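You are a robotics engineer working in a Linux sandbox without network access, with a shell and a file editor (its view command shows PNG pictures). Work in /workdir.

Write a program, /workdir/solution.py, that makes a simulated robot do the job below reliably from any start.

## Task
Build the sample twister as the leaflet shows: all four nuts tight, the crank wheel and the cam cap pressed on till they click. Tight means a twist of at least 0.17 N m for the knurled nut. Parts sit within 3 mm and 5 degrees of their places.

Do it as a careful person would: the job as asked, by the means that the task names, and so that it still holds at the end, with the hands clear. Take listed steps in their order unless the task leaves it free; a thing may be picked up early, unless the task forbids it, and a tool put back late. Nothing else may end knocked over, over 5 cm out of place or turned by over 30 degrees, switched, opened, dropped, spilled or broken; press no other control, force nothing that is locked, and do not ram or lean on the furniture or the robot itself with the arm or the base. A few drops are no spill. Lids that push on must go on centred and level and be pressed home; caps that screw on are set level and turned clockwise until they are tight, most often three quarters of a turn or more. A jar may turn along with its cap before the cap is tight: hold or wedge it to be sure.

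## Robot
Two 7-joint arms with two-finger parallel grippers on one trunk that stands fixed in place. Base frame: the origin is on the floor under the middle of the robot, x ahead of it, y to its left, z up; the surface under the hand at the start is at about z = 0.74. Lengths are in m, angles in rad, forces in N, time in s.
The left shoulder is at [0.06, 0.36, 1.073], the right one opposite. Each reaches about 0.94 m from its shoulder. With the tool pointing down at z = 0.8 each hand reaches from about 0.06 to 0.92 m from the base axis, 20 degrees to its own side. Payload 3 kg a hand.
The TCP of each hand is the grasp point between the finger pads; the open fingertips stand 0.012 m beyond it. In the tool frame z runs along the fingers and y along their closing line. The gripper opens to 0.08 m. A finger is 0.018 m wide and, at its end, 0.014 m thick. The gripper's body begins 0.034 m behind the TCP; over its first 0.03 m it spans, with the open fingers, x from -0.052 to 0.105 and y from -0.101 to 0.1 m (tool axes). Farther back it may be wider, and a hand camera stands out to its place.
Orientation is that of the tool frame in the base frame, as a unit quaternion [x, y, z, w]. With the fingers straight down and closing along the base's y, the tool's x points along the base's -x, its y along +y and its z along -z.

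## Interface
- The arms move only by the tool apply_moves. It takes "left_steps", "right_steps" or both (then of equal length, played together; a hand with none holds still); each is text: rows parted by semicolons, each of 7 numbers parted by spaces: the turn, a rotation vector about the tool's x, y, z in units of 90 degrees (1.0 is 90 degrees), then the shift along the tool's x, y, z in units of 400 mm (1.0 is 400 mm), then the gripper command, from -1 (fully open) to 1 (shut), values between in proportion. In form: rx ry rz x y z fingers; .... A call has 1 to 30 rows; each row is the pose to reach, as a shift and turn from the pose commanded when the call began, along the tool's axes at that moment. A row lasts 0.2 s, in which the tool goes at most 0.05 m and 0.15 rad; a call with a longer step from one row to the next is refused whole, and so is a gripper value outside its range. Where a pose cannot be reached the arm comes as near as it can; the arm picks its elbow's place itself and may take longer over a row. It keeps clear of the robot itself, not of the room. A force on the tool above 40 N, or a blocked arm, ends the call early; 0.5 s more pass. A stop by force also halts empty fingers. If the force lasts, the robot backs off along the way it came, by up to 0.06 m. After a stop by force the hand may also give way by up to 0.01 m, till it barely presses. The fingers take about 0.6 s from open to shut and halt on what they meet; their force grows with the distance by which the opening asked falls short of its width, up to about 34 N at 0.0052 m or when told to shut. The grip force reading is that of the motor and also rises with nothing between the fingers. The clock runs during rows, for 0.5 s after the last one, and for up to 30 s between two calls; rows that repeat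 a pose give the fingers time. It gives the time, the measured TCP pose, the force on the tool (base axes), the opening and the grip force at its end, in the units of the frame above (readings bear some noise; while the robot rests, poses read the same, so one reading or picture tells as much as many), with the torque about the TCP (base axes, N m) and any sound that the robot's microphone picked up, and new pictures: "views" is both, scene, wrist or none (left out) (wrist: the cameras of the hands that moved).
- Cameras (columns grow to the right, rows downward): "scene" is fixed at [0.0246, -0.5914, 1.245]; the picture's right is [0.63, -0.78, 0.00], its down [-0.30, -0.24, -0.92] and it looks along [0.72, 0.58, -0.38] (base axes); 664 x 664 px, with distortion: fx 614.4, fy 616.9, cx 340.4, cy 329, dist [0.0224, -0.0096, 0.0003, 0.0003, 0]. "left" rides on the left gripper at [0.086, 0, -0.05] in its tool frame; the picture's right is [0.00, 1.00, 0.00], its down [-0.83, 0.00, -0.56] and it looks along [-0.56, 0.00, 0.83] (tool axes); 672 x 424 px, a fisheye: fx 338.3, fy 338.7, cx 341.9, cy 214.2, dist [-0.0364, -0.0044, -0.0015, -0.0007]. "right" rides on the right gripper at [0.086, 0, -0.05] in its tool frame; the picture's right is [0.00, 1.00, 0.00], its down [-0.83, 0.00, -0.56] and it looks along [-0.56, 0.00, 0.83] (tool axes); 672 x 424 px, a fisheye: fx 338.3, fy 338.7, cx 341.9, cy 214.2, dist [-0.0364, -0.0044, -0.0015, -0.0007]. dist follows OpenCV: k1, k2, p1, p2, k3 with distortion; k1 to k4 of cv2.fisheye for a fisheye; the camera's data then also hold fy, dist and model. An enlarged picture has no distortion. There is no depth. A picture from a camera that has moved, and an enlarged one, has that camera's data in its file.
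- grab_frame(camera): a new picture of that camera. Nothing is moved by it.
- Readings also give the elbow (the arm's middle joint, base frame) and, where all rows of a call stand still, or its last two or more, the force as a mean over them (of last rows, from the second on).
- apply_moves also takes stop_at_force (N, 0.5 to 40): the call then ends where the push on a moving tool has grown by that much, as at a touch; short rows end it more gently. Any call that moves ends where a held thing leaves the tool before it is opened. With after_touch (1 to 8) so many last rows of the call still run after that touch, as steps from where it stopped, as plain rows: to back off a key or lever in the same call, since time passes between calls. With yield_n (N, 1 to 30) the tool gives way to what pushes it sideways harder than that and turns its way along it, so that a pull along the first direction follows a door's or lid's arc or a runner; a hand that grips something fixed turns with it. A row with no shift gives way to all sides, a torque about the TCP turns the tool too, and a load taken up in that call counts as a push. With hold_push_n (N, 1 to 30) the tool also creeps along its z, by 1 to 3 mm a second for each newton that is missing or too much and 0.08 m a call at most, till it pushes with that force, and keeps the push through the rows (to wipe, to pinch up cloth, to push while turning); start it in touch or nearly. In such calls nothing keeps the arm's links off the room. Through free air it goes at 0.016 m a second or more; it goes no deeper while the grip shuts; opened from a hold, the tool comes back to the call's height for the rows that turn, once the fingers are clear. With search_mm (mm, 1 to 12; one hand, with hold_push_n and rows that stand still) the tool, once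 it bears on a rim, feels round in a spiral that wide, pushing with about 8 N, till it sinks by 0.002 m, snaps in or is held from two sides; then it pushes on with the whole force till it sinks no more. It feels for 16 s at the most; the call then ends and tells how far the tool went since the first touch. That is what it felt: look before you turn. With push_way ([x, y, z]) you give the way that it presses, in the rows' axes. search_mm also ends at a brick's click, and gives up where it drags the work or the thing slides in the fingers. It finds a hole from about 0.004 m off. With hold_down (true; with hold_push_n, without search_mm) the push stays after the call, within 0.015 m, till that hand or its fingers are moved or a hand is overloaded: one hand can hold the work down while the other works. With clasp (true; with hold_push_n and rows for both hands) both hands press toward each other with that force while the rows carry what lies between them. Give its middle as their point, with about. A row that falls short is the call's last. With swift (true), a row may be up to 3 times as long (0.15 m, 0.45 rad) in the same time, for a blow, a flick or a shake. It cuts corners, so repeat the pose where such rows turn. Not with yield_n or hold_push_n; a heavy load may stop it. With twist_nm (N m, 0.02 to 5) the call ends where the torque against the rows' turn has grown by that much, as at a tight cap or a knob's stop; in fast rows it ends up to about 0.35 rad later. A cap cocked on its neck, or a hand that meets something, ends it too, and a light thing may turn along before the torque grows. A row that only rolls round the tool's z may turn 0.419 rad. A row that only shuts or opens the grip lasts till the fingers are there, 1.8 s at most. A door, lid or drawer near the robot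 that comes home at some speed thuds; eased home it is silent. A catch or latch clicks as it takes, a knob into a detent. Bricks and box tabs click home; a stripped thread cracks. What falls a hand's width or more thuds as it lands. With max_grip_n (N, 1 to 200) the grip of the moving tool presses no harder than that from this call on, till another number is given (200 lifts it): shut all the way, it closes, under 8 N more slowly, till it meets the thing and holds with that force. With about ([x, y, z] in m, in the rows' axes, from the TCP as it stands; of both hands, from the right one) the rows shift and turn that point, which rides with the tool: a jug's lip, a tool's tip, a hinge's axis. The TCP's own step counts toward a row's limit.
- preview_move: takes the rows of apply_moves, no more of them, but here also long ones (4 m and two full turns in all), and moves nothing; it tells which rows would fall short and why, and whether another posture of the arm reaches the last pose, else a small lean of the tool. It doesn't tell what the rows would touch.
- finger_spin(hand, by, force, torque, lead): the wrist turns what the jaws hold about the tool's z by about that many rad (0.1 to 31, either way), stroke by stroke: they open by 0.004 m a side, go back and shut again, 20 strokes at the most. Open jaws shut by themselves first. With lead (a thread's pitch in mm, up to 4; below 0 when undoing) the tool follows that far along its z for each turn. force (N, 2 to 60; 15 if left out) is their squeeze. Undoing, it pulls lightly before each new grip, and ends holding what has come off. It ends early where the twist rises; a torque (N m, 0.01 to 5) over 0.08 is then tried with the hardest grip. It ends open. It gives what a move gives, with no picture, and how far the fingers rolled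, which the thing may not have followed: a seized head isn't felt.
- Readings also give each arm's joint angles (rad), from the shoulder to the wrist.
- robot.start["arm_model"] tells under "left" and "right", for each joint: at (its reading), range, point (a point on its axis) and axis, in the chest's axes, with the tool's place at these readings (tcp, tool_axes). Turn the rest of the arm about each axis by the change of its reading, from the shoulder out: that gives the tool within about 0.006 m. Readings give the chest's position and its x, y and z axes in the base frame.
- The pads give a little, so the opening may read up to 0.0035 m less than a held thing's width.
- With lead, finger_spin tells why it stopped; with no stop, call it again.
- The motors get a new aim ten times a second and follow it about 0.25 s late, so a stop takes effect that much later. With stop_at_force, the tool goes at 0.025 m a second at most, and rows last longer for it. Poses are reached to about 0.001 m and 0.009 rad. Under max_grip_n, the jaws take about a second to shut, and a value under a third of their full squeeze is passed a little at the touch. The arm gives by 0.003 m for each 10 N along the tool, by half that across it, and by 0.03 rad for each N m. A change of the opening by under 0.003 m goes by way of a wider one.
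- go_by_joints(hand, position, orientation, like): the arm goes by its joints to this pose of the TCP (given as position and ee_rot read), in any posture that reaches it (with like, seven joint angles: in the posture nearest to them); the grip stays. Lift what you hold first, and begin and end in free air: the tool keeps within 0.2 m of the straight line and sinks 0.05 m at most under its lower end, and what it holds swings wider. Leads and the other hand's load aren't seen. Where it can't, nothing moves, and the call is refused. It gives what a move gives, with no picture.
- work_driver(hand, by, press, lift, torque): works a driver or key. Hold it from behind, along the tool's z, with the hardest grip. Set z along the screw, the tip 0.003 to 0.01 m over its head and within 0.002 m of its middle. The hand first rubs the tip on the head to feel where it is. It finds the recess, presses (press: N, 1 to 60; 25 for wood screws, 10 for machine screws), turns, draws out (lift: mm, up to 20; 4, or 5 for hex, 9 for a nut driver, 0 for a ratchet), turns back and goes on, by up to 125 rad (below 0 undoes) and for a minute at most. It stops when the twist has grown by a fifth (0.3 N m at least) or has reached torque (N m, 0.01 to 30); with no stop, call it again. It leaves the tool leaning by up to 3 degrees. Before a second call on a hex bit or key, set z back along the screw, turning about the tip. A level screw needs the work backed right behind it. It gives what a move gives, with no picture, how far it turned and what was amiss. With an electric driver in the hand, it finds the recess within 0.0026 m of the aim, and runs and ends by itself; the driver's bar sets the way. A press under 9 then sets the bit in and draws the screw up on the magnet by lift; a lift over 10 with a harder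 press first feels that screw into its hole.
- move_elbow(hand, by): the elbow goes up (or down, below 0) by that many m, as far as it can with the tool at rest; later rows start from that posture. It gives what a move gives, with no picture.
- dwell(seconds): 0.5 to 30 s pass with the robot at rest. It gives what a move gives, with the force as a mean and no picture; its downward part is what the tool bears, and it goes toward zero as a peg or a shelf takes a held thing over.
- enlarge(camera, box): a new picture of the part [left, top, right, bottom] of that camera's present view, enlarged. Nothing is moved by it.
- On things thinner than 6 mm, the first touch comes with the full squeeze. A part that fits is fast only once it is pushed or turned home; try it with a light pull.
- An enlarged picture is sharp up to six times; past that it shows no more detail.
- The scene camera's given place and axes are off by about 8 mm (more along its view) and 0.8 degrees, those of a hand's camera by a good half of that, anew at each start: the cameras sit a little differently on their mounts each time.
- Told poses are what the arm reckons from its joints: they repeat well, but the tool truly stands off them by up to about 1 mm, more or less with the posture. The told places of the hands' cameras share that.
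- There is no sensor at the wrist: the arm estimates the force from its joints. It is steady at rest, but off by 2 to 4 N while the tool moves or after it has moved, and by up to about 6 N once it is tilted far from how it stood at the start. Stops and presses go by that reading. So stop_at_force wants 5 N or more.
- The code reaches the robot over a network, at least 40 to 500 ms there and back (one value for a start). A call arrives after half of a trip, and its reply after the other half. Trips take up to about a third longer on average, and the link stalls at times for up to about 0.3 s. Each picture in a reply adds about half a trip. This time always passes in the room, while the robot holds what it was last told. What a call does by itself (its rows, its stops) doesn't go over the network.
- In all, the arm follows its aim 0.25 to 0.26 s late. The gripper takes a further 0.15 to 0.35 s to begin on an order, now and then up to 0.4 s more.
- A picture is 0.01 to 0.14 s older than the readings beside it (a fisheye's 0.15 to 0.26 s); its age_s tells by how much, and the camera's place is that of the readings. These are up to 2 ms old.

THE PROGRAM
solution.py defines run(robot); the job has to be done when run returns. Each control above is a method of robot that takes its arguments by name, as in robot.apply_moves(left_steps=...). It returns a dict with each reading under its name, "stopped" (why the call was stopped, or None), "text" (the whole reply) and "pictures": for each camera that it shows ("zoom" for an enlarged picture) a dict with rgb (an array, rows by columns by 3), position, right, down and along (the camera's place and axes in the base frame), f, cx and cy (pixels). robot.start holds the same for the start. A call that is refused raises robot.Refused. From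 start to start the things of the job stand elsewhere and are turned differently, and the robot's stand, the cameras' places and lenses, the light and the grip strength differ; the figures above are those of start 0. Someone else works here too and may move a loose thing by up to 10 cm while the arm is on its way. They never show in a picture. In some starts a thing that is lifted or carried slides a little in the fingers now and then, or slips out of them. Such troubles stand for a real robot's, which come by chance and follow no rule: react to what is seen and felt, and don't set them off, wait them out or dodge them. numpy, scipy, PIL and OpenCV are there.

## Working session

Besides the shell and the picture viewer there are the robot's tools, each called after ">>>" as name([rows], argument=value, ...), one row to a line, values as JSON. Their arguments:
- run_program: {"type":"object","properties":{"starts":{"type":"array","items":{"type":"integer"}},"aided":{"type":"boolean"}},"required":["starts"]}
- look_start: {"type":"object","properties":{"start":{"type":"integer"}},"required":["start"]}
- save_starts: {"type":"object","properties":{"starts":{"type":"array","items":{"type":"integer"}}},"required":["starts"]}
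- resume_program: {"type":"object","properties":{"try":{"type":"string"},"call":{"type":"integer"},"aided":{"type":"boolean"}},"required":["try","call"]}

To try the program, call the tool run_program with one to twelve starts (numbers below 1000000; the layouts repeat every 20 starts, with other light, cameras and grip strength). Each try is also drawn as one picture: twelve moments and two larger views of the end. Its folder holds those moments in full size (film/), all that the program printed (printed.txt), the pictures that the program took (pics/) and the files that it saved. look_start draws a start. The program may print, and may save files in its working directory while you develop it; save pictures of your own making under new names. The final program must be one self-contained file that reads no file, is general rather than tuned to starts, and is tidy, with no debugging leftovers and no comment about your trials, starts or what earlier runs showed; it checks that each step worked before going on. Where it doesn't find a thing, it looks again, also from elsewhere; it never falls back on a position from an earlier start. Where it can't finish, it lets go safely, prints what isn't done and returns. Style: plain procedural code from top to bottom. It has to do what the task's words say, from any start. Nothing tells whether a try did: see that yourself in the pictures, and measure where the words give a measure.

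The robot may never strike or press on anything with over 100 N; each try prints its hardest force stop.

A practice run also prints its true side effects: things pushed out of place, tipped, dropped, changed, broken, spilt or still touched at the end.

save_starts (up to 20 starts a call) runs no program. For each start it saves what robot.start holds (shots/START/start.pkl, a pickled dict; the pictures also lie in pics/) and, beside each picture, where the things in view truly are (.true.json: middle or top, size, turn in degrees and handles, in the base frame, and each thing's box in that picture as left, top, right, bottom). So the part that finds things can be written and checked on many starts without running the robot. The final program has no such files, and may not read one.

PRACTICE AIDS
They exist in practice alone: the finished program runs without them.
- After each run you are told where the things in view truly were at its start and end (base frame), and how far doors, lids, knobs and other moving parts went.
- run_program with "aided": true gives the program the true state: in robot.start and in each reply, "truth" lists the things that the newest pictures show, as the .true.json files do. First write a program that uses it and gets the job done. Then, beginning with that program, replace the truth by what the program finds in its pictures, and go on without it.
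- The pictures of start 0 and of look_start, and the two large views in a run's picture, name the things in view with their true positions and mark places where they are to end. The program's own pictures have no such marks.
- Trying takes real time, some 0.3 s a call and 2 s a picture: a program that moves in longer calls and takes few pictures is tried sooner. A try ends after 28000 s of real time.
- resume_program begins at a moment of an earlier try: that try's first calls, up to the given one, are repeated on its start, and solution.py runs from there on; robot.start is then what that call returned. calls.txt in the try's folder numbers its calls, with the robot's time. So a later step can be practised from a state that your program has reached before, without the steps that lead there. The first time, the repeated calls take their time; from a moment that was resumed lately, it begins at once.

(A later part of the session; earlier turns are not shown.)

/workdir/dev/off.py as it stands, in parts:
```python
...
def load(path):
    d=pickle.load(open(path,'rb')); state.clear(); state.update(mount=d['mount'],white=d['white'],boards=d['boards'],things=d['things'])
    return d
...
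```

```bash
cd /workdir && cat src/c_vision.py
```

```text
# ---------------------------------------------------------------- pictures

CAMERA = pose((86, 0, -50), np.c_[Y, (-0.8275, 0, -0.5615), (-0.5615, 0, 0.8275)])   # in the tool frame


def project(lens, points):
    """Pixels of points that are given in the camera's frame."""
    if lens.get("model") == "fisheye":
        off_axis = np.hypot(points[..., 0], points[..., 1]) + 1e-9
        angle = np.arctan2(off_axis, points[..., 2])
        scale = angle * np.polyval([*lens["dist"][::-1], 1], angle ** 2) / off_axis
    else:
        scale = 1 / np.maximum(points[..., 2], 1e-3)
    return np.stack([lens["cx"] + lens["f"] * scale * points[..., 0],
                     lens["cy"] + lens.get("fy", lens["f"]) * scale * points[..., 1]], -1)


def take_picture(hand, centre=None, radius=None):
    """The whole view of a hand's camera, or an enlargement of the ball round centre."""
    if centre is None:
        picture = state["robot"].grab_frame(camera=hand)["pictures"][hand]
    else:
        lens = state["lens"][hand]
        point = carry_points(inv(tool(hand) @ CAMERA @ state["mount"][hand]), centre)
        size = np.array(lens["rgb"].shape[1::-1])
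        half = np.clip(lens["f"] * radius / norm(point), 56, size[1] / 2)
        middle = np.clip(project(lens, point), half, size - half)
        corners = [int(v) for v in (*(middle - half), *(middle + half))]
        picture = state["robot"].enlarge(camera=hand, box=corners)["pictures"]["zoom"]
    axes = Rotation.from_matrix(np.c_[picture["right"], picture["down"], picture["along"]]).as_matrix()
    return dict(picture, hand=hand, told=pose(np.array(picture["position"]) * 1000, axes),
                tool=tool(hand), opening=opening(hand), shift=np.zeros(3), cache={})


def camera_pose(picture):
    return pose(picture["shift"]) @ picture["told"] @ state["mount"][picture["hand"]]


def pixels_of(picture, points):
    return project(picture, carry_points(inv(camera_pose(picture)), points))


def sample(image, pixels):
    """Image values at pixels of shape (rows, columns, 2); zero outside of the image."""
    return cv2.remap(image, pixels.astype(np.float32), None, cv2.INTER_LINEAR)


def tints(picture):
    logs = np.log(cv2.GaussianBlur(picture["rgb"].astype(np.float32), (0, 0), 1.2) + 6)
    return np.dstack([logs[..., 0] - logs[..., 1], logs[..., 2] - logs[..., 1], logs[..., 1]])


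def colour_mask(picture, colour):
    if "colours" not in picture["cache"]:
        balanced = tints(picture) - state["white"][picture["hand"]]
        nearest = np.argmin([norm(balanced[..., :2] - tint, axis=2) for tint in TINTS.values()], 0)
        masks = {name: nearest == i for i, name in enumerate(TINTS)}
        masks["dark"] = (masks["grey"] | (balanced[..., 2] < -0.9)) & (balanced[..., 2] < -0.25)
        free = np.ones(nearest.shape, np.uint8)
        for _, a, b, _ in finger_shape(picture["opening"]):
            corners = carry_points(picture["tool"], np.stack(np.meshgrid(*np.c_[a - 1, b + 1]), -1).reshape(8, 3))
            cv2.fillConvexPoly(free, cv2.convexHull(pixels_of(picture, corners).astype(np.int32)), 0)
        picture["cache"]["colours"] = {name: (mask * free).astype(np.float32) for name, mask in masks.items()}
    return picture["cache"]["colours"][colour]


def disc(radius):
    return cv2.getStructuringElement(cv2.MORPH_ELLIPSE, (2 * max(1, round(radius)) + 1,) * 2)


def coil_gap(kind, scale):
    """Half the width, in pixels, of the gaps that are filled to make the spring look solid."""
    return round(2.2 * scale) if kind == "spring" else 0


def gradients(picture, blur, gap):
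    """Slopes of the three colours along x and y, scaled so that 1 just stands out of the grain."""
    if (blur, gap) not in picture["cache"]:
        if gap:
            balanced = (tints(picture) - state["white"][picture["hand"]])[..., :2]
            unlike = np.maximum(norm(balanced - TINTS["grey"], axis=2), 0.05).astype(np.float32)
            image = np.dstack([100 * cv2.morphologyEx(unlike, cv2.MORPH_OPEN, disc(gap))] * 3)
        else:
            image = np.sqrt(picture["rgb"].astype(np.float32) + 4) * 16
        image = cv2.GaussianBlur(image, (0, 0), blur)
        gx, gy = (cv2.Sobel(image, cv2.CV_32F, *order) * blur / 8 for order in ((1, 0), (0, 1)))
        grain = max(1.2, 2.5 * np.median(np.sqrt((gx ** 2 + gy ** 2).sum(2))))
        picture["cache"][blur, gap] = gx / grain, gy / grain
    return picture["cache"][blur, gap]


# ---------------------------------------------------------------- fitting shapes to edges
# A thing is a dict with its kind, its pose, and its slack: how far a fit may shift and turn it
# along its own axes.

ON_BENCH = np.array([6, 6, 0.2, 0.1, 0.1, 6])
FREE = np.array([4, 4, 4, 4, 4, 4.0])


def new_thing(kind, T, slack=ON_BENCH):
    return {"kind": kind, "pose": T, "slack": slack}


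def visible_edges(thing, picture, others, spacing):
    """Edge points of a thing that the picture can show, with the edges' directions."""
    eye = camera_pose(picture)[:3, 3]
    own_eye = carry_points(inv(thing["pose"]), eye)
    points, ways = outline(SHAPES[thing["kind"]], own_eye, spacing)
    pixels = pixels_of(picture, carry_points(thing["pose"], points))
    inside = ((pixels > 6) & (pixels < np.array(picture["rgb"].shape[1::-1]) - 7)).all(1)
    points, ways = points[inside], ways[inside]
    shown = ~hidden(SHAPES[thing["kind"]], points, own_eye)
    screens = [(SHAPES[o["kind"]], o["pose"], -0.3) for o in others if o is not thing]
    for shape, T, skin in screens + [(finger_shape(picture["opening"]), picture["tool"], -1.0)]:
        shown &= ~hidden(shape, carry_points(inv(T) @ thing["pose"], points), carry_points(inv(T), eye), skin)
    return points[shown], ways[shown]


def match_edges(thing, picture, others, reach):
    """Looks across each edge point, reach mm to either side, for the three clearest edges."""
    to_camera = inv(camera_pose(picture)) @ thing["pose"]
    points, ways = visible_edges(thing, picture, others, 1.5 if reach < 2 else 2.5)
    if len(points) < 5:
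        return None
    seen = carry_points(to_camera, points)
    normals = np.cross(seen, ways @ to_camera[:3, :3].T)
    normals /= norm(normals, axis=1)[:, None] + 1e-9
    pixels = project(picture, seen)
    per_mm = (project(picture, seen + 0.1 * normals) - pixels) / 0.1
    scale = np.median(norm(per_mm, axis=1))
    reach = max(reach, 2.5 / scale)
    offsets = np.linspace(-reach, reach, 2 * int(np.clip(reach * scale, 5, 20)) + 1)
    across = (per_mm / (norm(per_mm, axis=1)[:, None] + 1e-9))[:, None, :]
    spots = pixels[:, None] + offsets[:, None] * per_mm[:, None]
    gap = coil_gap(thing["kind"], scale)
    blur = max(1.2 if reach * scale < 16 else 2.5, 0.3 * gap)
    gx, gy = (sample(g, spots) for g in gradients(picture, blur, gap))
    slope = norm(gx * across[..., :1] + gy * across[..., 1:], axis=2)
    slant = norm(gy * across[..., :1] - gx * across[..., 1:], axis=2)
    before, here, after = slope[:, :-2], slope[:, 1:-1], slope[:, 2:]
    clear = (here >= after) & (here > before) & (here > 1) & (here > 1.7 * slant[:, 1:-1])
    between = 0.5 * (before - after) / np.minimum(before - 2 * here + after, -1e-6)
    found = offsets[1:-1] + np.clip(between, -0.5, 0.5) * (offsets[1] - offsets[0])
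    strength = np.where(clear, np.sqrt(here), 0)
    best = np.argsort(-strength * np.exp(-(found / reach) ** 2), 1)[:, :3]
    own_normals = normals @ to_camera[:3, :3]
    return {"found": np.take_along_axis(found, best, 1), "strength": np.take_along_axis(strength, best, 1),
            "reach": reach, "scale": scale, "thing": thing, "picture": picture,
            "by_thing": np.c_[own_normals, np.radians(np.cross(points, own_normals))],
            "by_mount": -np.c_[normals, np.radians(np.cross(seen, normals))],
            "by_shift": -normals @ camera_pose(picture)[:3, :3].T}


def edge_support(matches):
    """The share of a thing's edges that lie where they should, in the least supported direction."""
    if not matches:
        return 0.0
    hits = np.concatenate([((abs(m["found"]) < max(0.55, 1.2 / m["scale"])) & (m["strength"] > 0)).any(1)
                           for m in matches])
    weights = np.vstack([m["by_thing"][:, :2] for m in matches]) ** 2
    return float(min((hits @ weights / (weights.sum(0) + 2)).min(), hits.mean()))


def fit(things, pictures, others=(), reaches=(4, 2.5, 1.2, 0.7), wobble=0.0, calibrate=False):
    """Moves the things till their edges meet those in the pictures, and notes each one's support.

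    Each picture may have been taken wobble mm from its told place. With calibrate the camera's
    seat on the hand is fitted too."""
    hand = pictures[0]["hand"]
    everything = list(things) + list(others)
    guesses = [inv(thing["pose"]) for thing in things]
    mount_slack = np.array([6, 6, 10, 0.6, 0.6, 0.6]) * calibrate
    slack = np.concatenate([t["slack"] for t in things] + [[wobble] * 3 * len(pictures), mount_slack])
    stiffness = 1 / (slack + 1e-4) ** 2
    for reach in reaches:
        rows, matches = [], []
        for i, thing in enumerate(things):
            for j, picture in enumerate(pictures):
                match = match_edges(thing, picture, everything, reach)
                if match:
                    row = np.zeros((len(match["found"]), len(slack)))
                    row[:, 6 * i:6 * i + 6] = match["by_thing"]
                    row[:, 6 * len(things) + 3 * j:][:, :3] = match["by_shift"]
                    row[:, -6:] = match["by_mount"]
                    rows.append(row)
                    matches.append(match)
        if not matches:
            break
        J = np.vstack(rows)
        found, strength = (np.vstack([m[key] for m in matches]) for key in ("found", "strength"))
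        spread = np.concatenate([np.full((len(m["found"]), 1), m["reach"]) for m in matches])
        moved = np.concatenate([to_vector(g @ t["pose"]) for g, t in zip(guesses, things)]
                               + [p["shift"] for p in pictures] + [to_vector(state["mount"][hand])])
        moved[-6:] *= calibrate
        change = np.zeros(len(slack))
        for share in (1, 0.7, 0.5, 0.4, 0.3, 0.3, 0.25, 0.25):
            near = 1 / (1 + ((found - (J @ change)[:, None]) / (share * spread)) ** 2) ** 2
            weights = 4 * near * near * strength / ((near * strength).sum(1, keepdims=True) + 1e-9)
            change = np.linalg.solve((J.T * weights.sum(1)) @ J + np.diag(stiffness),
                                     J.T @ (weights * found).sum(1) - stiffness * moved)
        for i, thing in enumerate(things):
            thing["pose"] = thing["pose"] @ from_vector(change[6 * i:6 * i + 6])
        for j, picture in enumerate(pictures):
            picture["shift"] = picture["shift"] + change[6 * len(things) + 3 * j:][:3]
        if calibrate:
            state["mount"][hand] = state["mount"][hand] @ from_vector(change[-6:])
    for thing in things:
        matches = [match_edges(thing, picture, everything, 1.2) for picture in pictures]
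        thing["support"] = edge_support([m for m in matches if m])


def colour_support(thing, picture, others=()):
    """The share of a thing's probe points that show its colour and that no other thing covers."""
    colour, probes, _ = LOOKS[thing["kind"]]
    probes, eye = carry_points(thing["pose"], probes), camera_pose(picture)[:3, 3]
    shown = sample(colour_mask(picture, colour), pixels_of(picture, probes)[None])[0]
    for other in others:
        to_other = inv(other["pose"])
        shown *= ~hidden(SHAPES[other["kind"]], carry_points(to_other, probes), carry_points(to_other, eye), -1)
    return float(shown.mean())


# ---------------------------------------------------------------- finding parts in a picture

def edge_maps(picture, kind, scale):
    """For eight directions: how clear an edge across that direction is within 1.5 mm of each pixel."""
    name = "edges", kind == "spring"
    if name not in picture["cache"]:
        gap = coil_gap(kind, scale)
        gx, gy = gradients(picture, max(1.2, 0.3 * gap), gap)
        total = np.sqrt((gx ** 2 + gy ** 2).sum(2)) + 1e-6
        maps = []
        for angle in np.arange(8) * np.pi / 8:
            slope = norm(gx * np.float32(np.cos(angle)) + gy * np.float32(np.sin(angle)), axis=2)
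            clear = np.clip(slope - 0.7, 0, 3) / 3 * (slope / total) ** 8
            maps.append(cv2.GaussianBlur(cv2.dilate(clear, disc(1.2 * scale)), (0, 0), 0.5 * scale))
        picture["cache"][name] = np.array(maps)
    return picture["cache"][name]


def edge_scores(kind, T, shifts, picture):
    """How well the edges of a part at pose T fit the picture after each of the shifts."""
    to_camera = inv(camera_pose(picture))
    centre = pose(shifts.mean(0)) @ T
    eye = carry_points(inv(centre), camera_pose(picture)[:3, 3])
    points, ways = outline(SHAPES[kind], eye, 10 if kind == "bed" else 4)
    shown = ~hidden(SHAPES[kind], points, eye)
    points, ways = points[shown], ways[shown]
    seen = carry_points(to_camera @ centre, points)
    run = project(picture, carry_points(to_camera @ centre, points + ways)) - project(picture, seen)
    direction = np.round(np.arctan2(run[:, 0], -run[:, 1]) / (np.pi / 8)).astype(int) % 8
    maps = edge_maps(picture, kind, picture["f"] / norm(eye))
    pixels = project(picture, seen + ((shifts - shifts.mean(0)) @ to_camera[:3, :3].T)[:, None])
    pixels = np.clip(np.round(pixels), 0, np.array(maps.shape[:0:-1]) - 1).astype(int)
    return maps[direction, pixels[..., 1], pixels[..., 0]].mean(1)


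def guess_poses(kind, lie, picture, centre, radius, count):
    """The likeliest poses of a part that rests as lie does (a pose above the origin of its support)."""
    colour, probes, period = LOOKS[kind]
    mask = colour_mask(picture, colour)
    steps = np.arange(-radius, radius + 1, 2.5)
    grid = np.stack(np.meshgrid(centre[0] + steps, centre[1] + steps), -1).reshape(-1, 2)
    grid = np.c_[grid, bench_height(grid)]
    probes = carry_points(lie, probes)
    span = norm(probes[:, :2], axis=1).max()
    if lie[2, 2] < 0.9:
        period = 360
    guesses = []
    for yaw in np.arange(0, max(period, 1), min(12, 190 / span)):
        turned = pose(turn=rot("z", yaw))
        spots, misses = grid, np.zeros(len(grid))
        for probe in carry_points(turned, probes):
            pixels = np.clip(pixels_of(picture, spots + probe), 0, np.array(mask.shape[::-1]) - 1).astype(int)
            misses += 1 - mask[pixels[:, 1], pixels[:, 0]]
            keep = misses <= 0.3 * len(probes)
            spots, misses = spots[keep], misses[keep]
        tiles = (spots[:, :2] // 70) @ (1, 1000)
        for tile in np.unique(tiles):
            shifts = spots[tiles == tile]
            scores = edge_scores(kind, turned @ lie, shifts, picture) - 0.3 * misses[tiles == tile] / len(probes)
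            for _ in range(3):
                best = scores.argmax()
                guesses.append((scores[best], pose(shifts[best]) @ turned @ lie))
                scores[norm(shifts - shifts[best], axis=1) < 12] = -1
    chosen = []
    for score, T in sorted(guesses, key=lambda guess: -guess[0]):
        if score > 0.15 and len(chosen) < count and not any(same_place(kind, T, c, 10, 25) for c in chosen):
            chosen.append(T)
    return chosen


def pose_error(kind, T, goal):
    """How far and by what angle a part is off a goal, apart from turns that do not change it."""
    change = inv(goal) @ T
    period = LOOKS[kind][2]
    if kind in AXIS_HEIGHT:
        cos = abs(change[0, 0]) if kind == "spring" else change[0, 0]
    elif period == 0:
        cos = change[2, 2]
    else:
        cos = max((np.trace(change[:3, :3] @ rot("z", a)) - 1) / 2 for a in range(0, 360, period))
    return norm(change[:3, 3]), np.degrees(np.arccos(np.clip(cos, -1, 1)))


def same_place(kind, T, goal, distance, angle):
    off, turned = pose_error(kind, T, goal)
    return off < distance and turned < angle


def bench_height(points):
    """Height of the table or board under each point."""
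    points = np.atleast_2d(points)[:, :2]
    heights = np.full(len(points), TABLE)
    for board in state["boards"]:
        local = carry_points(inv(board["pose"]), np.c_[points, np.zeros(len(points))])
        heights[(abs(local[:, :2]) < board["half"]).all(1)] = TABLE + BOARD
    return heights
```

```bash
cd /workdir && cat src/d_find.py src/e_bed.py
```

```text
# ---------------------------------------------------------------- looking over the bench

CLEAR = TABLE + 140      # with the TCP this high, an empty hand clears all that is on the bench


def wrist_turn(hand, T):
    """A pose's yaw, counted from the middle of the range that the wrist can turn through."""
    return wrap(hand_yaw(T) + 65 * SIDE[hand])


def travel(hand, goal, rest=0):
    """Goes up, across above everything on the bench, and down to goal."""
    here = tool(hand)
    turn = wrist_turn(hand, goal) - wrist_turn(hand, here)
    if norm(goal[:2, 3] - here[:2, 3]) < 15 and abs(turn) < 8:
        return move(hand, goal, rest=rest)
    up, over = (raised(T, max(0, CLEAR - T[2, 3])) for T in (here, goal))
    halfway = pose((up + over)[:3, 3] / 2, rot("z", turn / 2) @ up[:3, :3])
    return move(hand, up, halfway, over, goal, rest=rest)


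def rest_pose(hand):
    return hand_pose((560, 330 * SIDE[hand], TABLE + 320))


def take_turn(hand):
    """Sends the other hand out of the way."""
    other = HANDS[hand == "left"]
    if norm(tool(other)[:3, 3] - rest_pose(other)[:3, 3]) > 20:
        travel(other, rest_pose(other))


def view_pose(centre, distance, yaw=0, lean=0):
    """The tool pose from which the camera has centre in the middle of its view."""
    turn = hand_pose((0, 0, 0), yaw, lean)
    return pose(centre - carry_points(turn @ CAMERA, (0, 0, distance))) @ turn


def look_from(hand, T, centre=None, radius=None):
    take_turn(hand)
    travel(hand, T, rest=3)
    return take_picture(hand, centre, radius)


def bench_map(picture, image, height):
    """An image laid flat on a level plane, 2 mm a cell, and the places of its cells."""
    cells = np.stack(np.meshgrid(np.arange(500, 960, 2.0), np.arange(-560, 600, 2.0), [height]), -1)[:, :, 0]
    return sample(image, pixels_of(picture, cells)), cells


def balance_white(picture):
    """The green bench top is the largest and least red thing in view, so it sets the colour cast."""
    flat, _ = bench_map(picture, tints(picture), TABLE)
    flat = flat[flat[..., 2] > 3.5]
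    green = np.median(flat[flat[:, 0] < np.percentile(flat[:, 0], 45)], 0)
    state["white"][picture["hand"]] = green - (*TINTS["green"], 0)


def find_boards():
    """Each hand's overview shows the wooden board on its side."""
    state["boards"] = []
    for hand, picture in state["overviews"].items():
        wood, cells = bench_map(picture, colour_mask(picture, "wood"), TABLE + BOARD)
        wood = (wood > 0.5) & (cells[..., 1] * SIDE[hand] > 0)
        wood = cv2.morphologyEx(wood.astype(np.uint8), cv2.MORPH_OPEN, np.ones((3, 3), np.uint8))
        count, labels, stats, _ = cv2.connectedComponentsWithStats(wood)
        if count > 1:
            largest = 1 + stats[1:, cv2.CC_STAT_AREA].argmax()
            middle, size, yaw = cv2.minAreaRect(cells[labels == largest][:, :2].astype(np.float32))
            state["boards"].append({"hand": hand, "pose": pose((*middle, TABLE + BOARD), rot("z", yaw)),
                                    "half": np.array(size) / 2 + 1})


def survey_bench():
    for hand in HANDS:
        picture = look_from(hand, hand_pose((600, 220 * SIDE[hand], TABLE + 330)))
        balance_white(picture)
        state["overviews"][hand] = picture
    find_boards()


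def start_up(robot):
    state.clear()
    state.update(robot=robot, readings=dict(robot.start), things=[], boards=[], overviews={}, white={},
                 mount={hand: np.eye(4) for hand in HANDS}, fingers={hand: 80.0 for hand in HANDS},
                 lens={hand: robot.start["pictures"][hand] for hand in HANDS})


# ---------------------------------------------------------------- finding and following the parts

PARTS = {"right": ["block", "block", "shaft", "cover", "cover", "nut", "nut", "nut", "nut", "wheel"],
         "left": ["slide", "lever", "jaw", "cap", "spring"]}
ENOUGH = {"shaft": 0.3, "spring": 0.22}      # edge support that counts as seen, where it is not 0.45


def upright(kind):
    return pose((0, 0, AXIS_HEIGHT.get(kind, 0)))


def seen_well(thing):
    return thing["support"] > ENOUGH.get(thing["kind"], 0.45)


def detect(kind, lies, picture, centre, radius, others, slack=ON_BENCH):
    """Parts of a kind that the picture shows round centre, the best seen first."""
    found = []
    for lie in lies:
        for T in guess_poses(kind, lie, picture, centre, radius, 8):
            thing = new_thing(kind, T, slack)
            fit([thing], [picture], others)
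            colour = colour_support(thing, picture, others)
            if seen_well(thing) and colour > 0.55:
                found.append((thing["support"] + 0.5 * colour, thing))
    chosen = []
    for _, thing in sorted(found, key=lambda entry: -entry[0]):
        if not any(overlap(thing, other) for other in chosen + list(others)):
            chosen.append(thing)
    return chosen


def inner_points(thing):
    """Points well inside of the solids of a thing, in the base frame."""
    solids = [(a, b) for form, a, b, _ in SHAPES[thing["kind"]] if form in BOXES + RODS]
    return carry_points(thing["pose"], [a + share * (b - a) for a, b in solids for share in (0.25, 0.5, 0.75)])


def inside(shape, points, margin=0.0):
    """Which points lie in the solids of a shape, grown by margin."""
    within = np.zeros(len(points), bool)
    for form, a, b, radius in shape:
        if form in BOXES:
            within |= ((points > a - margin) & (points < b + margin)).all(1)
        elif form in RODS:
            height = norm(b - a)
            along = (points - a) @ (b - a) / height
            within |= (abs(along - height / 2) < height / 2 + margin) & (
                norm(points - a - along[:, None] * (b - a) / height, axis=1) < radius + margin)
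    return within


def overlap(one, other):
    return any(inside(SHAPES[a["kind"]], carry_points(inv(a["pose"]), inner_points(b))).mean() > 0.2
               for a, b in ((one, other), (other, one)))


def others_than(*things):
    return [other for other in state["things"] if not any(other is thing for thing in things)]


def survey_board(board):
    """Finds the parts on a board, and from five views of them the camera's seat on the hand."""
    hand, centre = board["hand"], board["pose"][:3, 3] + 10 * Z
    views = [(290, 0, -10), (270, 60 * SIDE[hand], 0), (270, -60 * SIDE[hand], 0)]
    pictures = [look_from(hand, view_pose(centre, *view), centre, 180) for view in views]
    parts = []
    for kind in dict.fromkeys(PARTS[hand]):
        if kind not in AXIS_HEIGHT:
            found = detect(kind, [upright(kind)], pictures[0], centre, 160, parts, ON_BENCH + (0, 0, 8, 0, 0, 0))
            parts += found[:PARTS[hand].count(kind)]
    for part in parts:
        eye, place = camera_pose(pictures[0])[:3, 3], part["pose"][:3, 3]
        place = eye + (place - eye) * (TABLE + BOARD - eye[2]) / (place[2] - eye[2])
        place[2] = bench_height(place)[0]
        part.update(pose=pose(place, rot("z", yaw_of(part["pose"]))), slack=ON_BENCH * (3, 3, 1, 1, 1, 1))
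    if len(parts) < 3:
        return False
    fit(parts, pictures, reaches=(12, 10, 8, 6, 4, 2.5, 1.2, 0.7), wobble=0.3, calibrate=True)
    parts = [dict(part, slack=ON_BENCH) for part in parts if seen_well(part)]
    if len(parts) < 3:
        state["mount"][hand] = np.eye(4)
        return False
    middle = np.mean([part["pose"][:3, 3] for part in parts], 0) * (0, 1, 1) + (min(centre[0], 740), 0, 10)
    near = [look_from(hand, view_pose(middle, 175, yaw), middle, 110) for yaw in (-90 * SIDE[hand], 0)]
    fit(parts, pictures + near, wobble=0.3, calibrate=True)
    for picture in pictures:
        for kind in dict.fromkeys(PARTS[hand]):
            missing = PARTS[hand].count(kind) - sum(part["kind"] == kind for part in parts)
            if missing:
                parts += detect(kind, [upright(kind)], picture, centre, 170, parts)[:missing]
    state["things"] += parts
    return True


def search(hand, kind, around, others):
    """Looks for a part from one place after another, nearest to around first."""
    own = [(720, y * SIDE[hand], TABLE) for y in (380, 180, -20)]
    centres = [np.r_[np.clip(around[:2], (620, -420), (800, 420)), TABLE]]
    centres += sorted(np.array(own), key=lambda centre: norm(centre - around))
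    for centre in centres:
        for yaw in (0, 55, -55):
            picture = look_from(hand, view_pose(centre, 300, yaw, -10), centre, 200)
            found = detect(kind, [upright(kind)], picture, centre, 170, others)
            if found:
                return found[0]
    return None


def follow(thing, picture, others, radius=25):
    """Fits a thing to a picture that should show it. False if it is not within radius of its place."""
    trial = dict(thing)
    fit([trial], [picture], others)
    if not seen_well(trial) or norm(trial["pose"][:3, 3] - thing["pose"][:3, 3]) > 3:
        found = detect(thing["kind"], [upright(thing["kind"])], picture, thing["pose"][:3, 3], radius, others)
        trial = max([trial] + found[:1], key=lambda t: t["support"])
    if seen_well(trial):
        thing.update(pose=trial["pose"], support=trial["support"])
    return seen_well(trial)


def surface_points(thing):
    points, _ = outline(SHAPES[thing["kind"]], 1e4 * Z, 3)
    return np.vstack([carry_points(thing["pose"], points), inner_points(thing)])


def collides(T, width, things, margin=1.0):
    """Whether the hand at pose T, with its fingers open to width, would touch a thing or the bench."""
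    shape = gripper_shape(width)
    corners = carry_points(T, np.vstack([np.stack(np.meshgrid(*np.c_[a, b]), -1).reshape(8, 3) for _, a, b, _ in shape]))
    if (corners[:, 2] < bench_height(corners) + margin).any():
        return True
    return any(inside(shape, carry_points(inv(T), surface_points(thing)), margin).any()
               or inside(SHAPES[thing["kind"]], carry_points(inv(thing["pose"]), corners), margin).any()
               for thing in things)


# ---------------------------------------------------------------- step 1: the bed

# Where the hands can hold the bed: by the front rail, the abutment, the end rail or a stud.
BED_HOLDS = ([("left", hand_pose((-66, -44.5, 30), yaw), 30) for yaw in (0, 180)]
             + [("left", hand_pose((-11.5, 0, 36), 0), 46)]
             + [("left", hand_pose((-135, -20, 30 + lean / 10), 90, lean), 30) for lean in (0, 12, 24)]
             + [("right", hand_pose((125, -30, 70), 90, lean), 30) for lean in (0, 12, 24)])
BED_DRAG = 95.0          # the mean distance of the bed's friction from its middle


def bed_riders():
    return [thing for thing in state["things"] if thing.get("fitted")]


def put_bed(T):
    """Notes a new pose of the bed and of all that is fitted to it."""
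    change = T @ inv(state["bed"]["pose"])
    for thing in [state["bed"]] + bed_riders():
        thing["pose"] = change @ thing["pose"]


def locate_bed(hand):
    """Measures the bed's pose, and searches for the bed if it is not where it was."""
    bed = state["bed"]
    for _ in range(3):
        centre = bed["pose"][:3, 3] + 20 * Z
        picture = look_from(hand, view_pose(np.minimum(centre, (790, 900, 900)), 280, 0, -10), centre, 170)
        trial = dict(bed, slack=ON_BENCH)
        if follow(trial, picture, others_than(bed)):
            put_bed(trial["pose"])
            return
        found = search(hand, "bed", centre, others_than(bed, *bed_riders()))
        if found:
            put_bed(found["pose"])
    raise RuntimeError("the bed is not to be seen")


def bed_obstacles():
    """Points on the boards' edges and on the loose parts."""
    square = np.vstack([np.c_[np.linspace(-1, 1, 30), np.full(30, s)][:, ::order] for s in (-1, 1) for order in (1, -1)])
    points = [carry_points(b["pose"], np.c_[square * b["half"], np.zeros(len(square))]) for b in state["boards"]]
    return np.vstack(points + [surface_points(t)[::5] for t in others_than(state["bed"], *bed_riders())])


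def bed_miss(T):
    """How far the bed's ends are from their places. It belongs across the bench between the boards,
    with its tall studs near the front, out of the way of the hand that fetches the blocks."""
    middle = np.mean([b["pose"][1, 3] - SIDE[b["hand"]] * b["half"].min() for b in state["boards"]])
    off = carry_points(T, [(-95, 0, 0), (95, 0, 0)])[:, :2] - [(665, middle + 100), (643, middle - 90)]
    return np.hypot(np.maximum(off[:, 0], -1.5 * off[:, 0]), 0.5 * off[:, 1]).sum()


def plan_drag():
    """The straight pull on one of the bed's holds that takes it nearest to its place, as bed poses."""
    start, obstacles = state["bed"]["pose"], bed_obstacles()

    def room(T):
        return (abs(carry_points(inv(T), obstacles)[:, :2]) - (145, 52)).max(1).min()

    best, least = None, bed_miss(start) - 4
    for hand, hold, width in BED_HOLDS:
        if abs(wrap(hand_yaw(start @ hold) + 30 * SIDE[hand])) > 115:
            continue
        if collides(start @ hold, width, others_than(state["bed"])):
            continue
        for heading in np.radians(np.arange(90, 271, 6)):
            step, path = 6 * np.array([np.cos(heading), np.sin(heading), 0]), [start]
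            while len(path) < 36 and within_reach(hand, path[-1] @ hold) and room(path[-1]) >= min(8, room(start)):
                if bed_miss(path[-1]) < least - 1:
                    best, least = (hand, hold, width, list(path)), bed_miss(path[-1])
                grip = (path[-1] @ hold)[:3, 3]
                arm = (grip - path[-1][:3, 3]) * (1, 1, 0)
                turn = np.degrees(np.cross(arm, step)[2] / (BED_DRAG ** 2 + arm @ arm))
                path.append(pose(grip + step, rot("z", turn)) @ pose(-grip) @ path[-1])
    return best


def draw_bed_near():
    """Slides the bed, which is too heavy to lift, to where both hands can work on it."""
    hand = "left"
    for _ in range(8):
        locate_bed(hand)
        plan = plan_drag() if bed_miss(state["bed"]["pose"]) > 22 else None
        if plan is None:
            break
        hand, hold, width, path = plan
        take_turn(hand)
        set_fingers(hand, width)
        travel(hand, raised(path[0] @ hold, 35))
        if not move(hand, path[0] @ hold, step=5, stop_at_force=8) and set_fingers(hand, 0) > 2:
            if not move(hand, *[T @ hold for T in path[1:]]):
                ease_off(hand, path[-1] @ hold)
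            moved = tool(hand) @ inv(hold)
            put_bed(pose((*moved[:2, 3], TABLE), rot("z", yaw_of(moved))))
        set_fingers(hand, width)
        move(hand, raised(tool(hand), 35))
    if bed_miss(state["bed"]["pose"]) > 90:
        raise RuntimeError("the bed could not be drawn within reach")
```

```bash
cd /workdir && cat src/f_handle.py; echo ------; cat dev/build.sh dev/hooks.py dev/common.py dev/off.py dev/v.py
```

```text
# ---------------------------------------------------------------- picking up and carrying

# How each part is gripped: the TCP in the part's frame, the hand's yaws there with the best one
# first, the width between the pads, and the fingers' opening on their way to it and from it.
GRIPS = {
    "block": ((0, 0, 34), (90, 270), 20, 34),
    "cover": ((0, 0, 24), (90, 270), 20, 34),
    "shaft": ((0, 0, 5), (180, 0), 14, 30),
    "nut": ((0, 0, 14.5), (90,), 24.4, 38),
    "wheel": ((6.2, 0, 5), (180,), 58, 74),
    "slide": ((0, 0, 34), (0, 180), 58, 74),
    "spring": ((0, 0, 7), (0,), 19.2, 32),
    "jaw": ((0, -2.8, 18.5), (90, 270), 50, 64),
    "lever": ((0, 0, 16), (90, 270), 30, 44),
    "cap": ((0, 0, 16), (90,), 18, 32),
}
CLOSE_UP = np.array([6, 6, 0.7, 0.15, 0.15, 6])
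IN_FINGERS = np.array([3, 0.4, 3, 0.4, 4, 0.6])      # in the tool's axes


def reach_of(kind):
    """The radius of a ball round a part's origin that holds all of it."""
    return norm(outline(SHAPES[kind], 1e4 * Z, 5)[0], axis=1).max()


def choose_grip(hand, part):
    """The tool pose for picking a part up, and the part's pose in the tool frame then."""
    place, yaws, _, width = GRIPS[part["kind"]]
    choices = []
    for rank, yaw in enumerate(yaws):
        for twin in range(0, 360, LOOKS[part["kind"]][2] or 15):
            grip = hand_pose(place, yaw)
            T = part["pose"] @ pose(turn=rot("z", twin)) @ grip
            choices.append((max(abs(wrap(hand_yaw(T) + 15 * SIDE[hand])), 20) + 100 * rank, T, inv(grip)))
    for _, T, held in sorted(choices, key=lambda choice: choice[0]):
        if not collides(T, width, others_than(part)):
            return T, held
    return None, None


def pick_up(hand, part):
    """Looks at a part from close by, grips it and lifts it. False if it is not in the hand then."""
    kind = part["kind"]
    _, _, thickness, width = GRIPS[kind]
    T, _ = choose_grip(hand, part)
    set_fingers(hand, width)
    picture = look_from(hand, raised(T, 60), part["pose"][:3, 3], reach_of(kind) + 25)
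    part["slack"] = CLOSE_UP
    if not follow(part, picture, others_than(part)):
        return False
    T, held = choose_grip(hand, part)
    log('close', brief(part))
    move(hand, raised(T, 30), rest=1)
    if move(hand, T, step=5, stop_at_force=8) or abs(set_fingers(hand, 0) - thickness + 1) > 3.5:
        set_fingers(hand, width)
        move(hand, raised(tool(hand), 40))
        return False
    part["held"] = held
    move(hand, raised(tool(hand), 20), step=10)
    return True


def holding(hand, part):
    return abs(opening(hand) - GRIPS[part["kind"]][2] + 1) < 4


def sight(hand, part, base, seat, hover):
    """Brings a part above its seat on base and measures both in one picture."""
    travel(hand, raised(base["pose"] @ seat, hover) @ inv(part["held"]), rest=3)
    part["pose"] = tool(hand) @ part["held"]
    centre = part["pose"][:3, 3] - hover / 3 * Z
    picture = take_picture(hand, centre, 90)
    to_part = abs(part["held"][:3, :3].T)
    part["slack"] = np.r_[to_part @ IN_FINGERS[:3], to_part @ IN_FINGERS[3:]]
    trial = dict(base, slack=CLOSE_UP)
    fit([part, trial], [picture], others_than(part, base))
    log('sight', brief(part), brief(trial), 'slid', to_vector(inv(tool(hand)) @ part["pose"] @ inv(part["held"])), 'base', to_vector(inv(base["pose"]) @ trial["pose"]))
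    part["held"] = inv(tool(hand)) @ part["pose"]
    put_bed(trial["pose"] @ inv(base["pose"]) @ state["bed"]["pose"])
    return True


def push_along(hand, way, distance):
    """Goes slowly along a way, giving in to the side, till it is there or sticks. Tells what is left."""
    start = tool(hand)[:3, 3]
    left = distance
    for _ in range(6):
        limit = 8 if distance - left < 8 else 12
        move(hand, pose(way * left) @ tool(hand), step=2, stop_at_force=limit)
        before, left = left, distance - (tool(hand)[:3, 3] - start) @ way
        if before - left < 0.7 or left < 1:
            break
    return left


def line_up(hand, T, way):
    """Comes to T along a way in ever shorter moves, each of which makes up for the last one's error."""
    for distance, step in ((11, 20), (4, 4), (0, 2)):
        move(hand, pose(-distance * way) @ T, step=step)


def lower(hand, part, goal, entry, gap):
    """Lowers a part, which meets its seat entry mm above goal, till it is gap mm above goal."""
    T = goal @ inv(part["held"])
    line_up(hand, raised(T, entry + 3), -Z)
    log('off aim', to_vector(inv(raised(T, entry + 3)) @ tool(hand)))
    left = push_along(hand, -Z, tool(hand)[2, 3] - T[2, 3] - gap)
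    log('left', left, 'off aim', to_vector(inv(raised(T, gap)) @ tool(hand)))
    return left < 2


def let_go(hand, part, rise=60):
    set_fingers(hand, GRIPS[part["kind"]][3])
    move(hand, raised(tool(hand), rise), step=20, rest=3)


def check_seat(hand, part, base, seat):
    """Whether a part that has just been let go is seen on its seat."""
    part.update(pose=base["pose"] @ seat, slack=np.array([2, 2, 3, 2, 2, 3.0]))
    picture = take_picture(hand, part["pose"][:3, 3], 90)
    trial = dict(base, slack=CLOSE_UP)
    fit([part, trial], [picture], others_than(part, base))
    log('check', brief(part), brief(trial), to_vector(inv(trial["pose"] @ seat) @ part["pose"]))
    part["pose"] = base["pose"] @ inv(trial["pose"]) @ part["pose"]
    part["fitted"] = True
    return True


------
#!/bin/bash
# build.sh [devfile]
cd /workdir; cat src/[a-y]_*.py > solution.py
if [ -n "$1" ]; then cat dev/hooks.py dev/common.py "$1" >> solution.py; else cat src/z_*.py >> solution.py; fi
python3 -m py_compile solution.py && wc -l solution.py


import pickle, time, traceback
np.set_printoptions(precision=2, suppress=True, linewidth=200)
SHOTS = []
LOG = open('log.txt', 'w')
def log(*a):
    print(f"[{state.get('calls', 0)} t={state['readings']['t']:.0f}]", *a, file=LOG, flush=True)
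_take = take_picture
def take_picture(hand, centre=None, radius=None):
    p = _take(hand, centre, radius); SHOTS.append(p); state['calls'] = state.get('calls', 0) + 1
    p['things'] = [dict(t) for t in state['things']]; p['mount'] = state['mount'][hand].copy()
    log('picture', len(SHOTS) - 1, hand); return p
_command = command
def command(control, **arguments):
    r = _command(control, **arguments); state['calls'] = state.get('calls', 0) + 1
    h = arguments.get('hand') or ('left' if 'left_steps' in arguments else 'right')
    T = tool(h); R = state['readings']
    extra = {k: v for k, v in arguments.items() if 'steps' not in k and k != 'hand'}
    known = ('stopped', 'text', 't', 'pictures', 'truth', 'right_mean force')
    more = {k: v for k, v in r.items() if k not in known and not k.startswith(('left_', 'right_', 'chest', 'left joints', 'right joints', 'stops so', 'stopped in'))}
    log('   ', control if control != 'apply_moves' else '', h[0], T[:3, 3], f"yaw={hand_yaw(T):.1f} F={R[h+'_force']} M={R[h+'_ft_torque']} w={opening(h):.1f} gf={R[h+'_grip_force']}", extra or '', more or '', (r['stopped'] or '').replace('stopped in ','').replace('the force on the tool ','')[:70])
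    return r
def truth():
    out = {}
    for cam in ('scene', 'left', 'right'):
        r = state['robot'].grab_frame(camera=cam)
        for t in r.get('truth') or []:
            out[(t['name'], tuple(t['centre']))] = t
    return list(out.values())
def strip(p): return {k: ({} if k == 'cache' else v) for k, v in p.items()}
def dump(name='shots.pkl', **more):
    pickle.dump(dict(shots=[strip(p) for p in SHOTS], mount=state['mount'], white=state['white'], boards=state['boards'], things=state['things'], **more), open(name, 'wb'))
def brief(t):
    T = t['pose']; return f"{t['kind']}({T[0,3]:.1f},{T[1,3]:.1f},{T[2,3]:.1f},{yaw_of(T):.1f}|{t.get('support',0):.2f})"
def save(name):
    keep = {k: v for k, v in state.items() if k not in ('robot', 'readings', 'overviews')}
    keep['readings'] = {k: v for k, v in state['readings'].items() if k not in ('pictures', 'truth')}
    pickle.dump(keep, open(f'state_{name}.pkl', 'wb')); print(name, state['calls'], end='; ')
def restore(robot, path):
    state.update(pickle.load(open('/workdir/runs/' + path, 'rb')), robot=robot)
    state.setdefault('readings', dict(robot.start))
_fit = fit
def fit(things, pictures, *a, **k):
    _fit(things, pictures, *a, **k)
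    if len(pictures) == 1 and len(things) > 1: pictures[0]['after'] = [dict(t) for t in things] + [dict(t) for t in (a[0] if a else ())]
def loose(kind):
    return sorted([t for t in state['things'] if t['kind'] == kind and not t.get('fitted')], key=lambda t: t['pose'][0, 3] - t['pose'][1, 3])[0]
def fitted(kind):
    return [t for t in state['things'] if t['kind'] == kind and t.get('fitted')][0]
def simple(hand, kind, base, place, entry, gap, hover):
    log('=====', kind)
    part = loose(kind); seat = pose(place)
    assert pick_up(hand, part)
    sight(hand, part, base, seat, hover)
    assert lower(hand, part, base['pose'] @ seat, entry, gap)
    let_go(hand, part)
    check_seat(hand, part, base, seat)
    return part
def run(robot):
    try:
        main(robot)
    except Exception:
        print(traceback.format_exc()[-600:])
    dump()
import glob,pickle,sys,time
exec(compile(''.join(open(f).read() for f in sorted(glob.glob('/workdir/src/[a-y]_*.py'))),'lib','exec'))
sys.path.insert(0,'/workdir/dev')
from sheet import sheet
np.set_printoptions(precision=2, suppress=True, linewidth=200)
NAME={'twister bed':'bed','bearing block':'block','bearing cover':'cover','twister shaft':'shaft','tailstock slide':'slide','tailstock spring':'spring','brass jaw':'jaw','cam lever':'lever','knurled nut':'nut','red crank wheel':'wheel','black cam cap':'cap'}
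def load(path):
    d=pickle.load(open(path,'rb')); state.clear(); state.update(mount=d['mount'],white=d['white'],boards=d['boards'],things=d['things'])
    return d
def true_thing(t):
    k=NAME[t['name']]; c=np.array(t['centre'])*1000; yaw=t['yaw']+{'shaft':-90,'spring':90,'wheel':90}.get(k,0)
    z=740 if k=='bed' else 749+AXIS_HEIGHT.get(k,0)
    off={'shaft':(7,0,0),'wheel':(-21.75,0,0),'lever':(0,25.7,0)}.get(k,(0,0,0))
    return new_thing(k,pose((c[0],c[1],z),rot('z',yaw))@pose(off))
def draw(p,things,others=()):
    im=p['rgb'].copy()
    for t in things:
        P,_=visible_edges(t,p,list(things)+list(others),1.5)
        if len(P)<5: continue
        m=match_edges(t,p,list(things)+list(others),1.2)
        hit=((abs(m['found'])<max(0.55,1.2/m['scale']))&(m['strength']>0)).any(1)
        for u,g in zip(pixels_of(p,carry_points(t['pose'],P)),hit): cv2.circle(im,tuple(int(v*16) for v in u),20,(0,255,0) if g else (255,0,0),-1,cv2.LINE_AA,4)
    return im
def show(ims,cols=3,size=600,labels=None): sheet(ims,'/workdir/pics/a.png',cols,size,labels)
def load004():
    import json
    S=pickle.load(open('/workdir/runs/004_start0/shots.pkl','rb')); st=json.load(open('/workdir/dev/dims.json'))
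    d=load('/workdir/runs/007_start0/cal.pkl'); last=None; vid=-1
    for h in HANDS: state['mount'][h]=from_vector(np.array(st['cam'][h][:6]))
    for p in S:
        p['first']= last is None or np.abs(last-p['tcp']).max()>1e-3
        vid+=p['first']; last=p['tcp']; T=p['tcp'].copy(); T[:3,3]*=1000; v=st['view'][str(vid)]
        p.update(told=pose(v[:3])@pose(np.array(p['position'])*1000,Rotation.from_matrix(np.c_[p['right'],p['down'],p['along']]).as_matrix())@from_vector(np.r_[0,0,0,np.array(v[3:])*0.1]),tool=T,opening=80,shift=np.zeros(3),cache={})
    TH={k:new_thing(k,pose(np.array(o['p'][:3])+(0,0,AXIS_HEIGHT.get(k,0)),rot('z',o['p'][3]))) for k,o in st['obj'].items()}
    return S,TH
def refit(kind,build,d,groups,fixed=(),reaches=(1.5,1,0.7,0.5,0.5),wobble=0.3):
    """groups: list of (thing, pictures, others); fits the dict d of dimensions with the poses"""
    keys=[k for k in d if k not in fixed]
    for reach in reaches:
        SHAPES[kind]=build(d); rows=[];F=[];Wt=[]
        pics=[(gi,p) for gi,g in enumerate(groups) for p in g[1]]; n=len(keys)+6*len(groups)+3*len(pics)
        for j,(gi,p) in enumerate(pics):
            th,_,oth=groups[gi]; m=match_edges(th,p,oth,reach)
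            if not m: continue
            eye=carry_points(inv(th['pose']),camera_pose(p)[:3,3]); sp=1.5 if reach<2 else 2.5
            P,_=outline(SHAPES[kind],eye,sp); V,_=visible_edges(th,p,oth,sp)
            idx=np.array([np.argmin(abs(P-v).sum(1)) for v in V]); R=np.zeros((len(V),n))
            for i,k in enumerate(keys):
                for e in (1e-4,-1e-4):
                    P2,_=outline(build({**d,k:d[k]+e}),eye,sp)
                    if len(P2)==len(P): R[:,i]=((P2-P)[idx]*m['by_thing'][:,:3]).sum(1)/e; break
            R[:,len(keys)+6*gi:][:,:6]=m['by_thing']; R[:,len(keys)+6*len(groups)+3*j:][:,:3]=m['by_shift']
            rows.append(R);F.append(m['found']);Wt.append(m['strength'])
        J=np.vstack(rows);F=np.vstack(F);Wt=np.vstack(Wt)
        K=np.concatenate([np.ones(len(keys))]+[1/(g[0]['slack']*0.3+1e-4)**2 for g in groups]+[np.full(3*len(pics),1/wobble**2)])
        mv=np.r_[np.zeros(len(keys)+6*len(groups)),np.concatenate([p['shift'] for _,p in pics])]; c=np.zeros(n)
        for sh in (1,.7,.5,.4,.3,.3):
            near=1/(1+((F-(J@c)[:,None])/(sh*max(reach,0.7)))**2)**2; w=4*near*near*Wt/((near*Wt).sum(1,keepdims=True)+1e-9)
            c=np.linalg.solve((J.T*w.sum(1))@J+np.diag(K),J.T@(w*F).sum(1)-K*mv)
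        for i,k in enumerate(keys): d[k]+=c[i]
        for gi,g in enumerate(groups): g[0]['pose']=g[0]['pose']@from_vector(c[len(keys)+6*gi:][:6])
        for j,(_,p) in enumerate(pics): p['shift']=p['shift']+c[len(keys)+6*len(groups)+3*j:][:3]
    SHAPES[kind]=build(d)
    print(kind,{k:round(float(v),2) for k,v in d.items()},[round(edge_support([m for m in [match_edges(groups[gi][0],p,groups[gi][2],1.2)] if m]),2) for gi,p in pics])
def shots(run):
    d=pickle.load(open(f'/workdir/runs/{run}/shots.pkl','rb')); S=d['shots']
    for i,p in enumerate(S): p['next']=p.get('after') or (S[i+1]['things'] if i+1<len(S) else d['things'])
    return S
def near(p,kind,place):
    return dict(min([t for t in p['next'] if t['kind']==kind],key=lambda t:norm(t['pose'][:3,3]-place)))
exec(open('/workdir/dev/off.py').read())
# v.py run idx idx ... : draws the things as they stood after each picture's fit
d=load(f'runs/{sys.argv[1]}/shots.pkl'); S=d['shots']; ims=[]
raw='raw' in sys.argv
for i in [int(a) for a in sys.argv[2:] if a!='raw']:
    p=S[i]; i%=len(S); state['mount'][p['hand']]=p['mount'] if i>12 or len(S)<12 else d['mount'][p['hand']]
    ims.append(p['rgb'] if raw else draw(p,p.get('after') or (S[i+1]['things'] if i+1<len(S) else d['things'])))
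show(ims,min(3,len(ims)),672)
```

```bash
cd /workdir; echo -----; cat dev/exp.py; echo; ls start0/pics pics shots/0 shots/0/pics; cat shots/0/pics/*scene*.true.json | python3 -c "
import json,sys
for t in json.load(sys.stdin): print(t)" | cut -c1-330
```

```text
-----
def nutyaw():
    return [t['yaw'] for t in state['robot'].grab_frame(camera='scene')['truth'] if t['name']=='knurled nut' and t['centre'][2]>0.8]
def main(robot):
    restore(robot, '013_start0/state_nut1.pkl'); bed = state['bed']; hand = 'right'
    T = raised(tool(hand), -58.5)
    move(hand, T, step=10); set_fingers(hand, 0)
    print(nutyaw())
    for a in [2]*8 + [4]*4 + [10]*3:
        move(hand, tool(hand) @ pose(turn=rot('z', a)), turn=2)
        r = state['readings']; print(f"{hand_yaw(tool(hand)):.1f}:{r['right_ft_torque'][2]}", end=' ')
    print(nutyaw(), [l for l in r['text'].split('\n') if 'sound' in l or 'heard' in l])
    set_fingers(hand, 38); move(hand, raised(tool(hand), 40))
    part = loose('nut'); seat = pose((125, -30, 82))
    assert pick_up(hand, part)
    sight(hand, part, bed, seat, 28)
    lower(hand, part, bed['pose'] @ seat, 14, 0)
    for i in range(3):
        r = command('finger_spin', hand=hand, by=31, force=15, torque=0.35, lead=1.0)
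        print({k: v for k, v in r.items() if not k.startswith(('left', 'chest', 'right_j', 'right_e', 'text', 'right_f', 'right_m'))})
        if r['stopped']: break
    set_fingers(hand, 0)
    print(nutyaw())
    for a in [2]*8 + [4]*4 + [10]*3:
        move(hand, tool(hand) @ pose(turn=rot('z', a)), turn=2)
        r = state['readings']; print(f"{hand_yaw(tool(hand)):.1f}:{r['right_ft_torque'][2]}", end=' ')
    print(nutyaw())
    for a in [-2]*8 + [-4]*4 + [-10]*3:
        move(hand, tool(hand) @ pose(turn=rot('z', a)), turn=2)
        r = state['readings']; print(f"{hand_yaw(tool(hand)):.1f}:{r['right_ft_torque'][2]}", end=' ')
    print(nutyaw())

pics:
a.png
b.png
leaf.png

shots/0:
pics
start.pkl

shots/0/pics:
000_left.json
000_left.png
000_left.true.json
000_right.json
000_right.png
000_right.true.json
000_scene.json
000_scene.png
000_scene.true.json

start0/pics:
000_left.json
000_left.png
000_right.json
000_right.png
000_scene.json
000_scene.png
time_s
things
```

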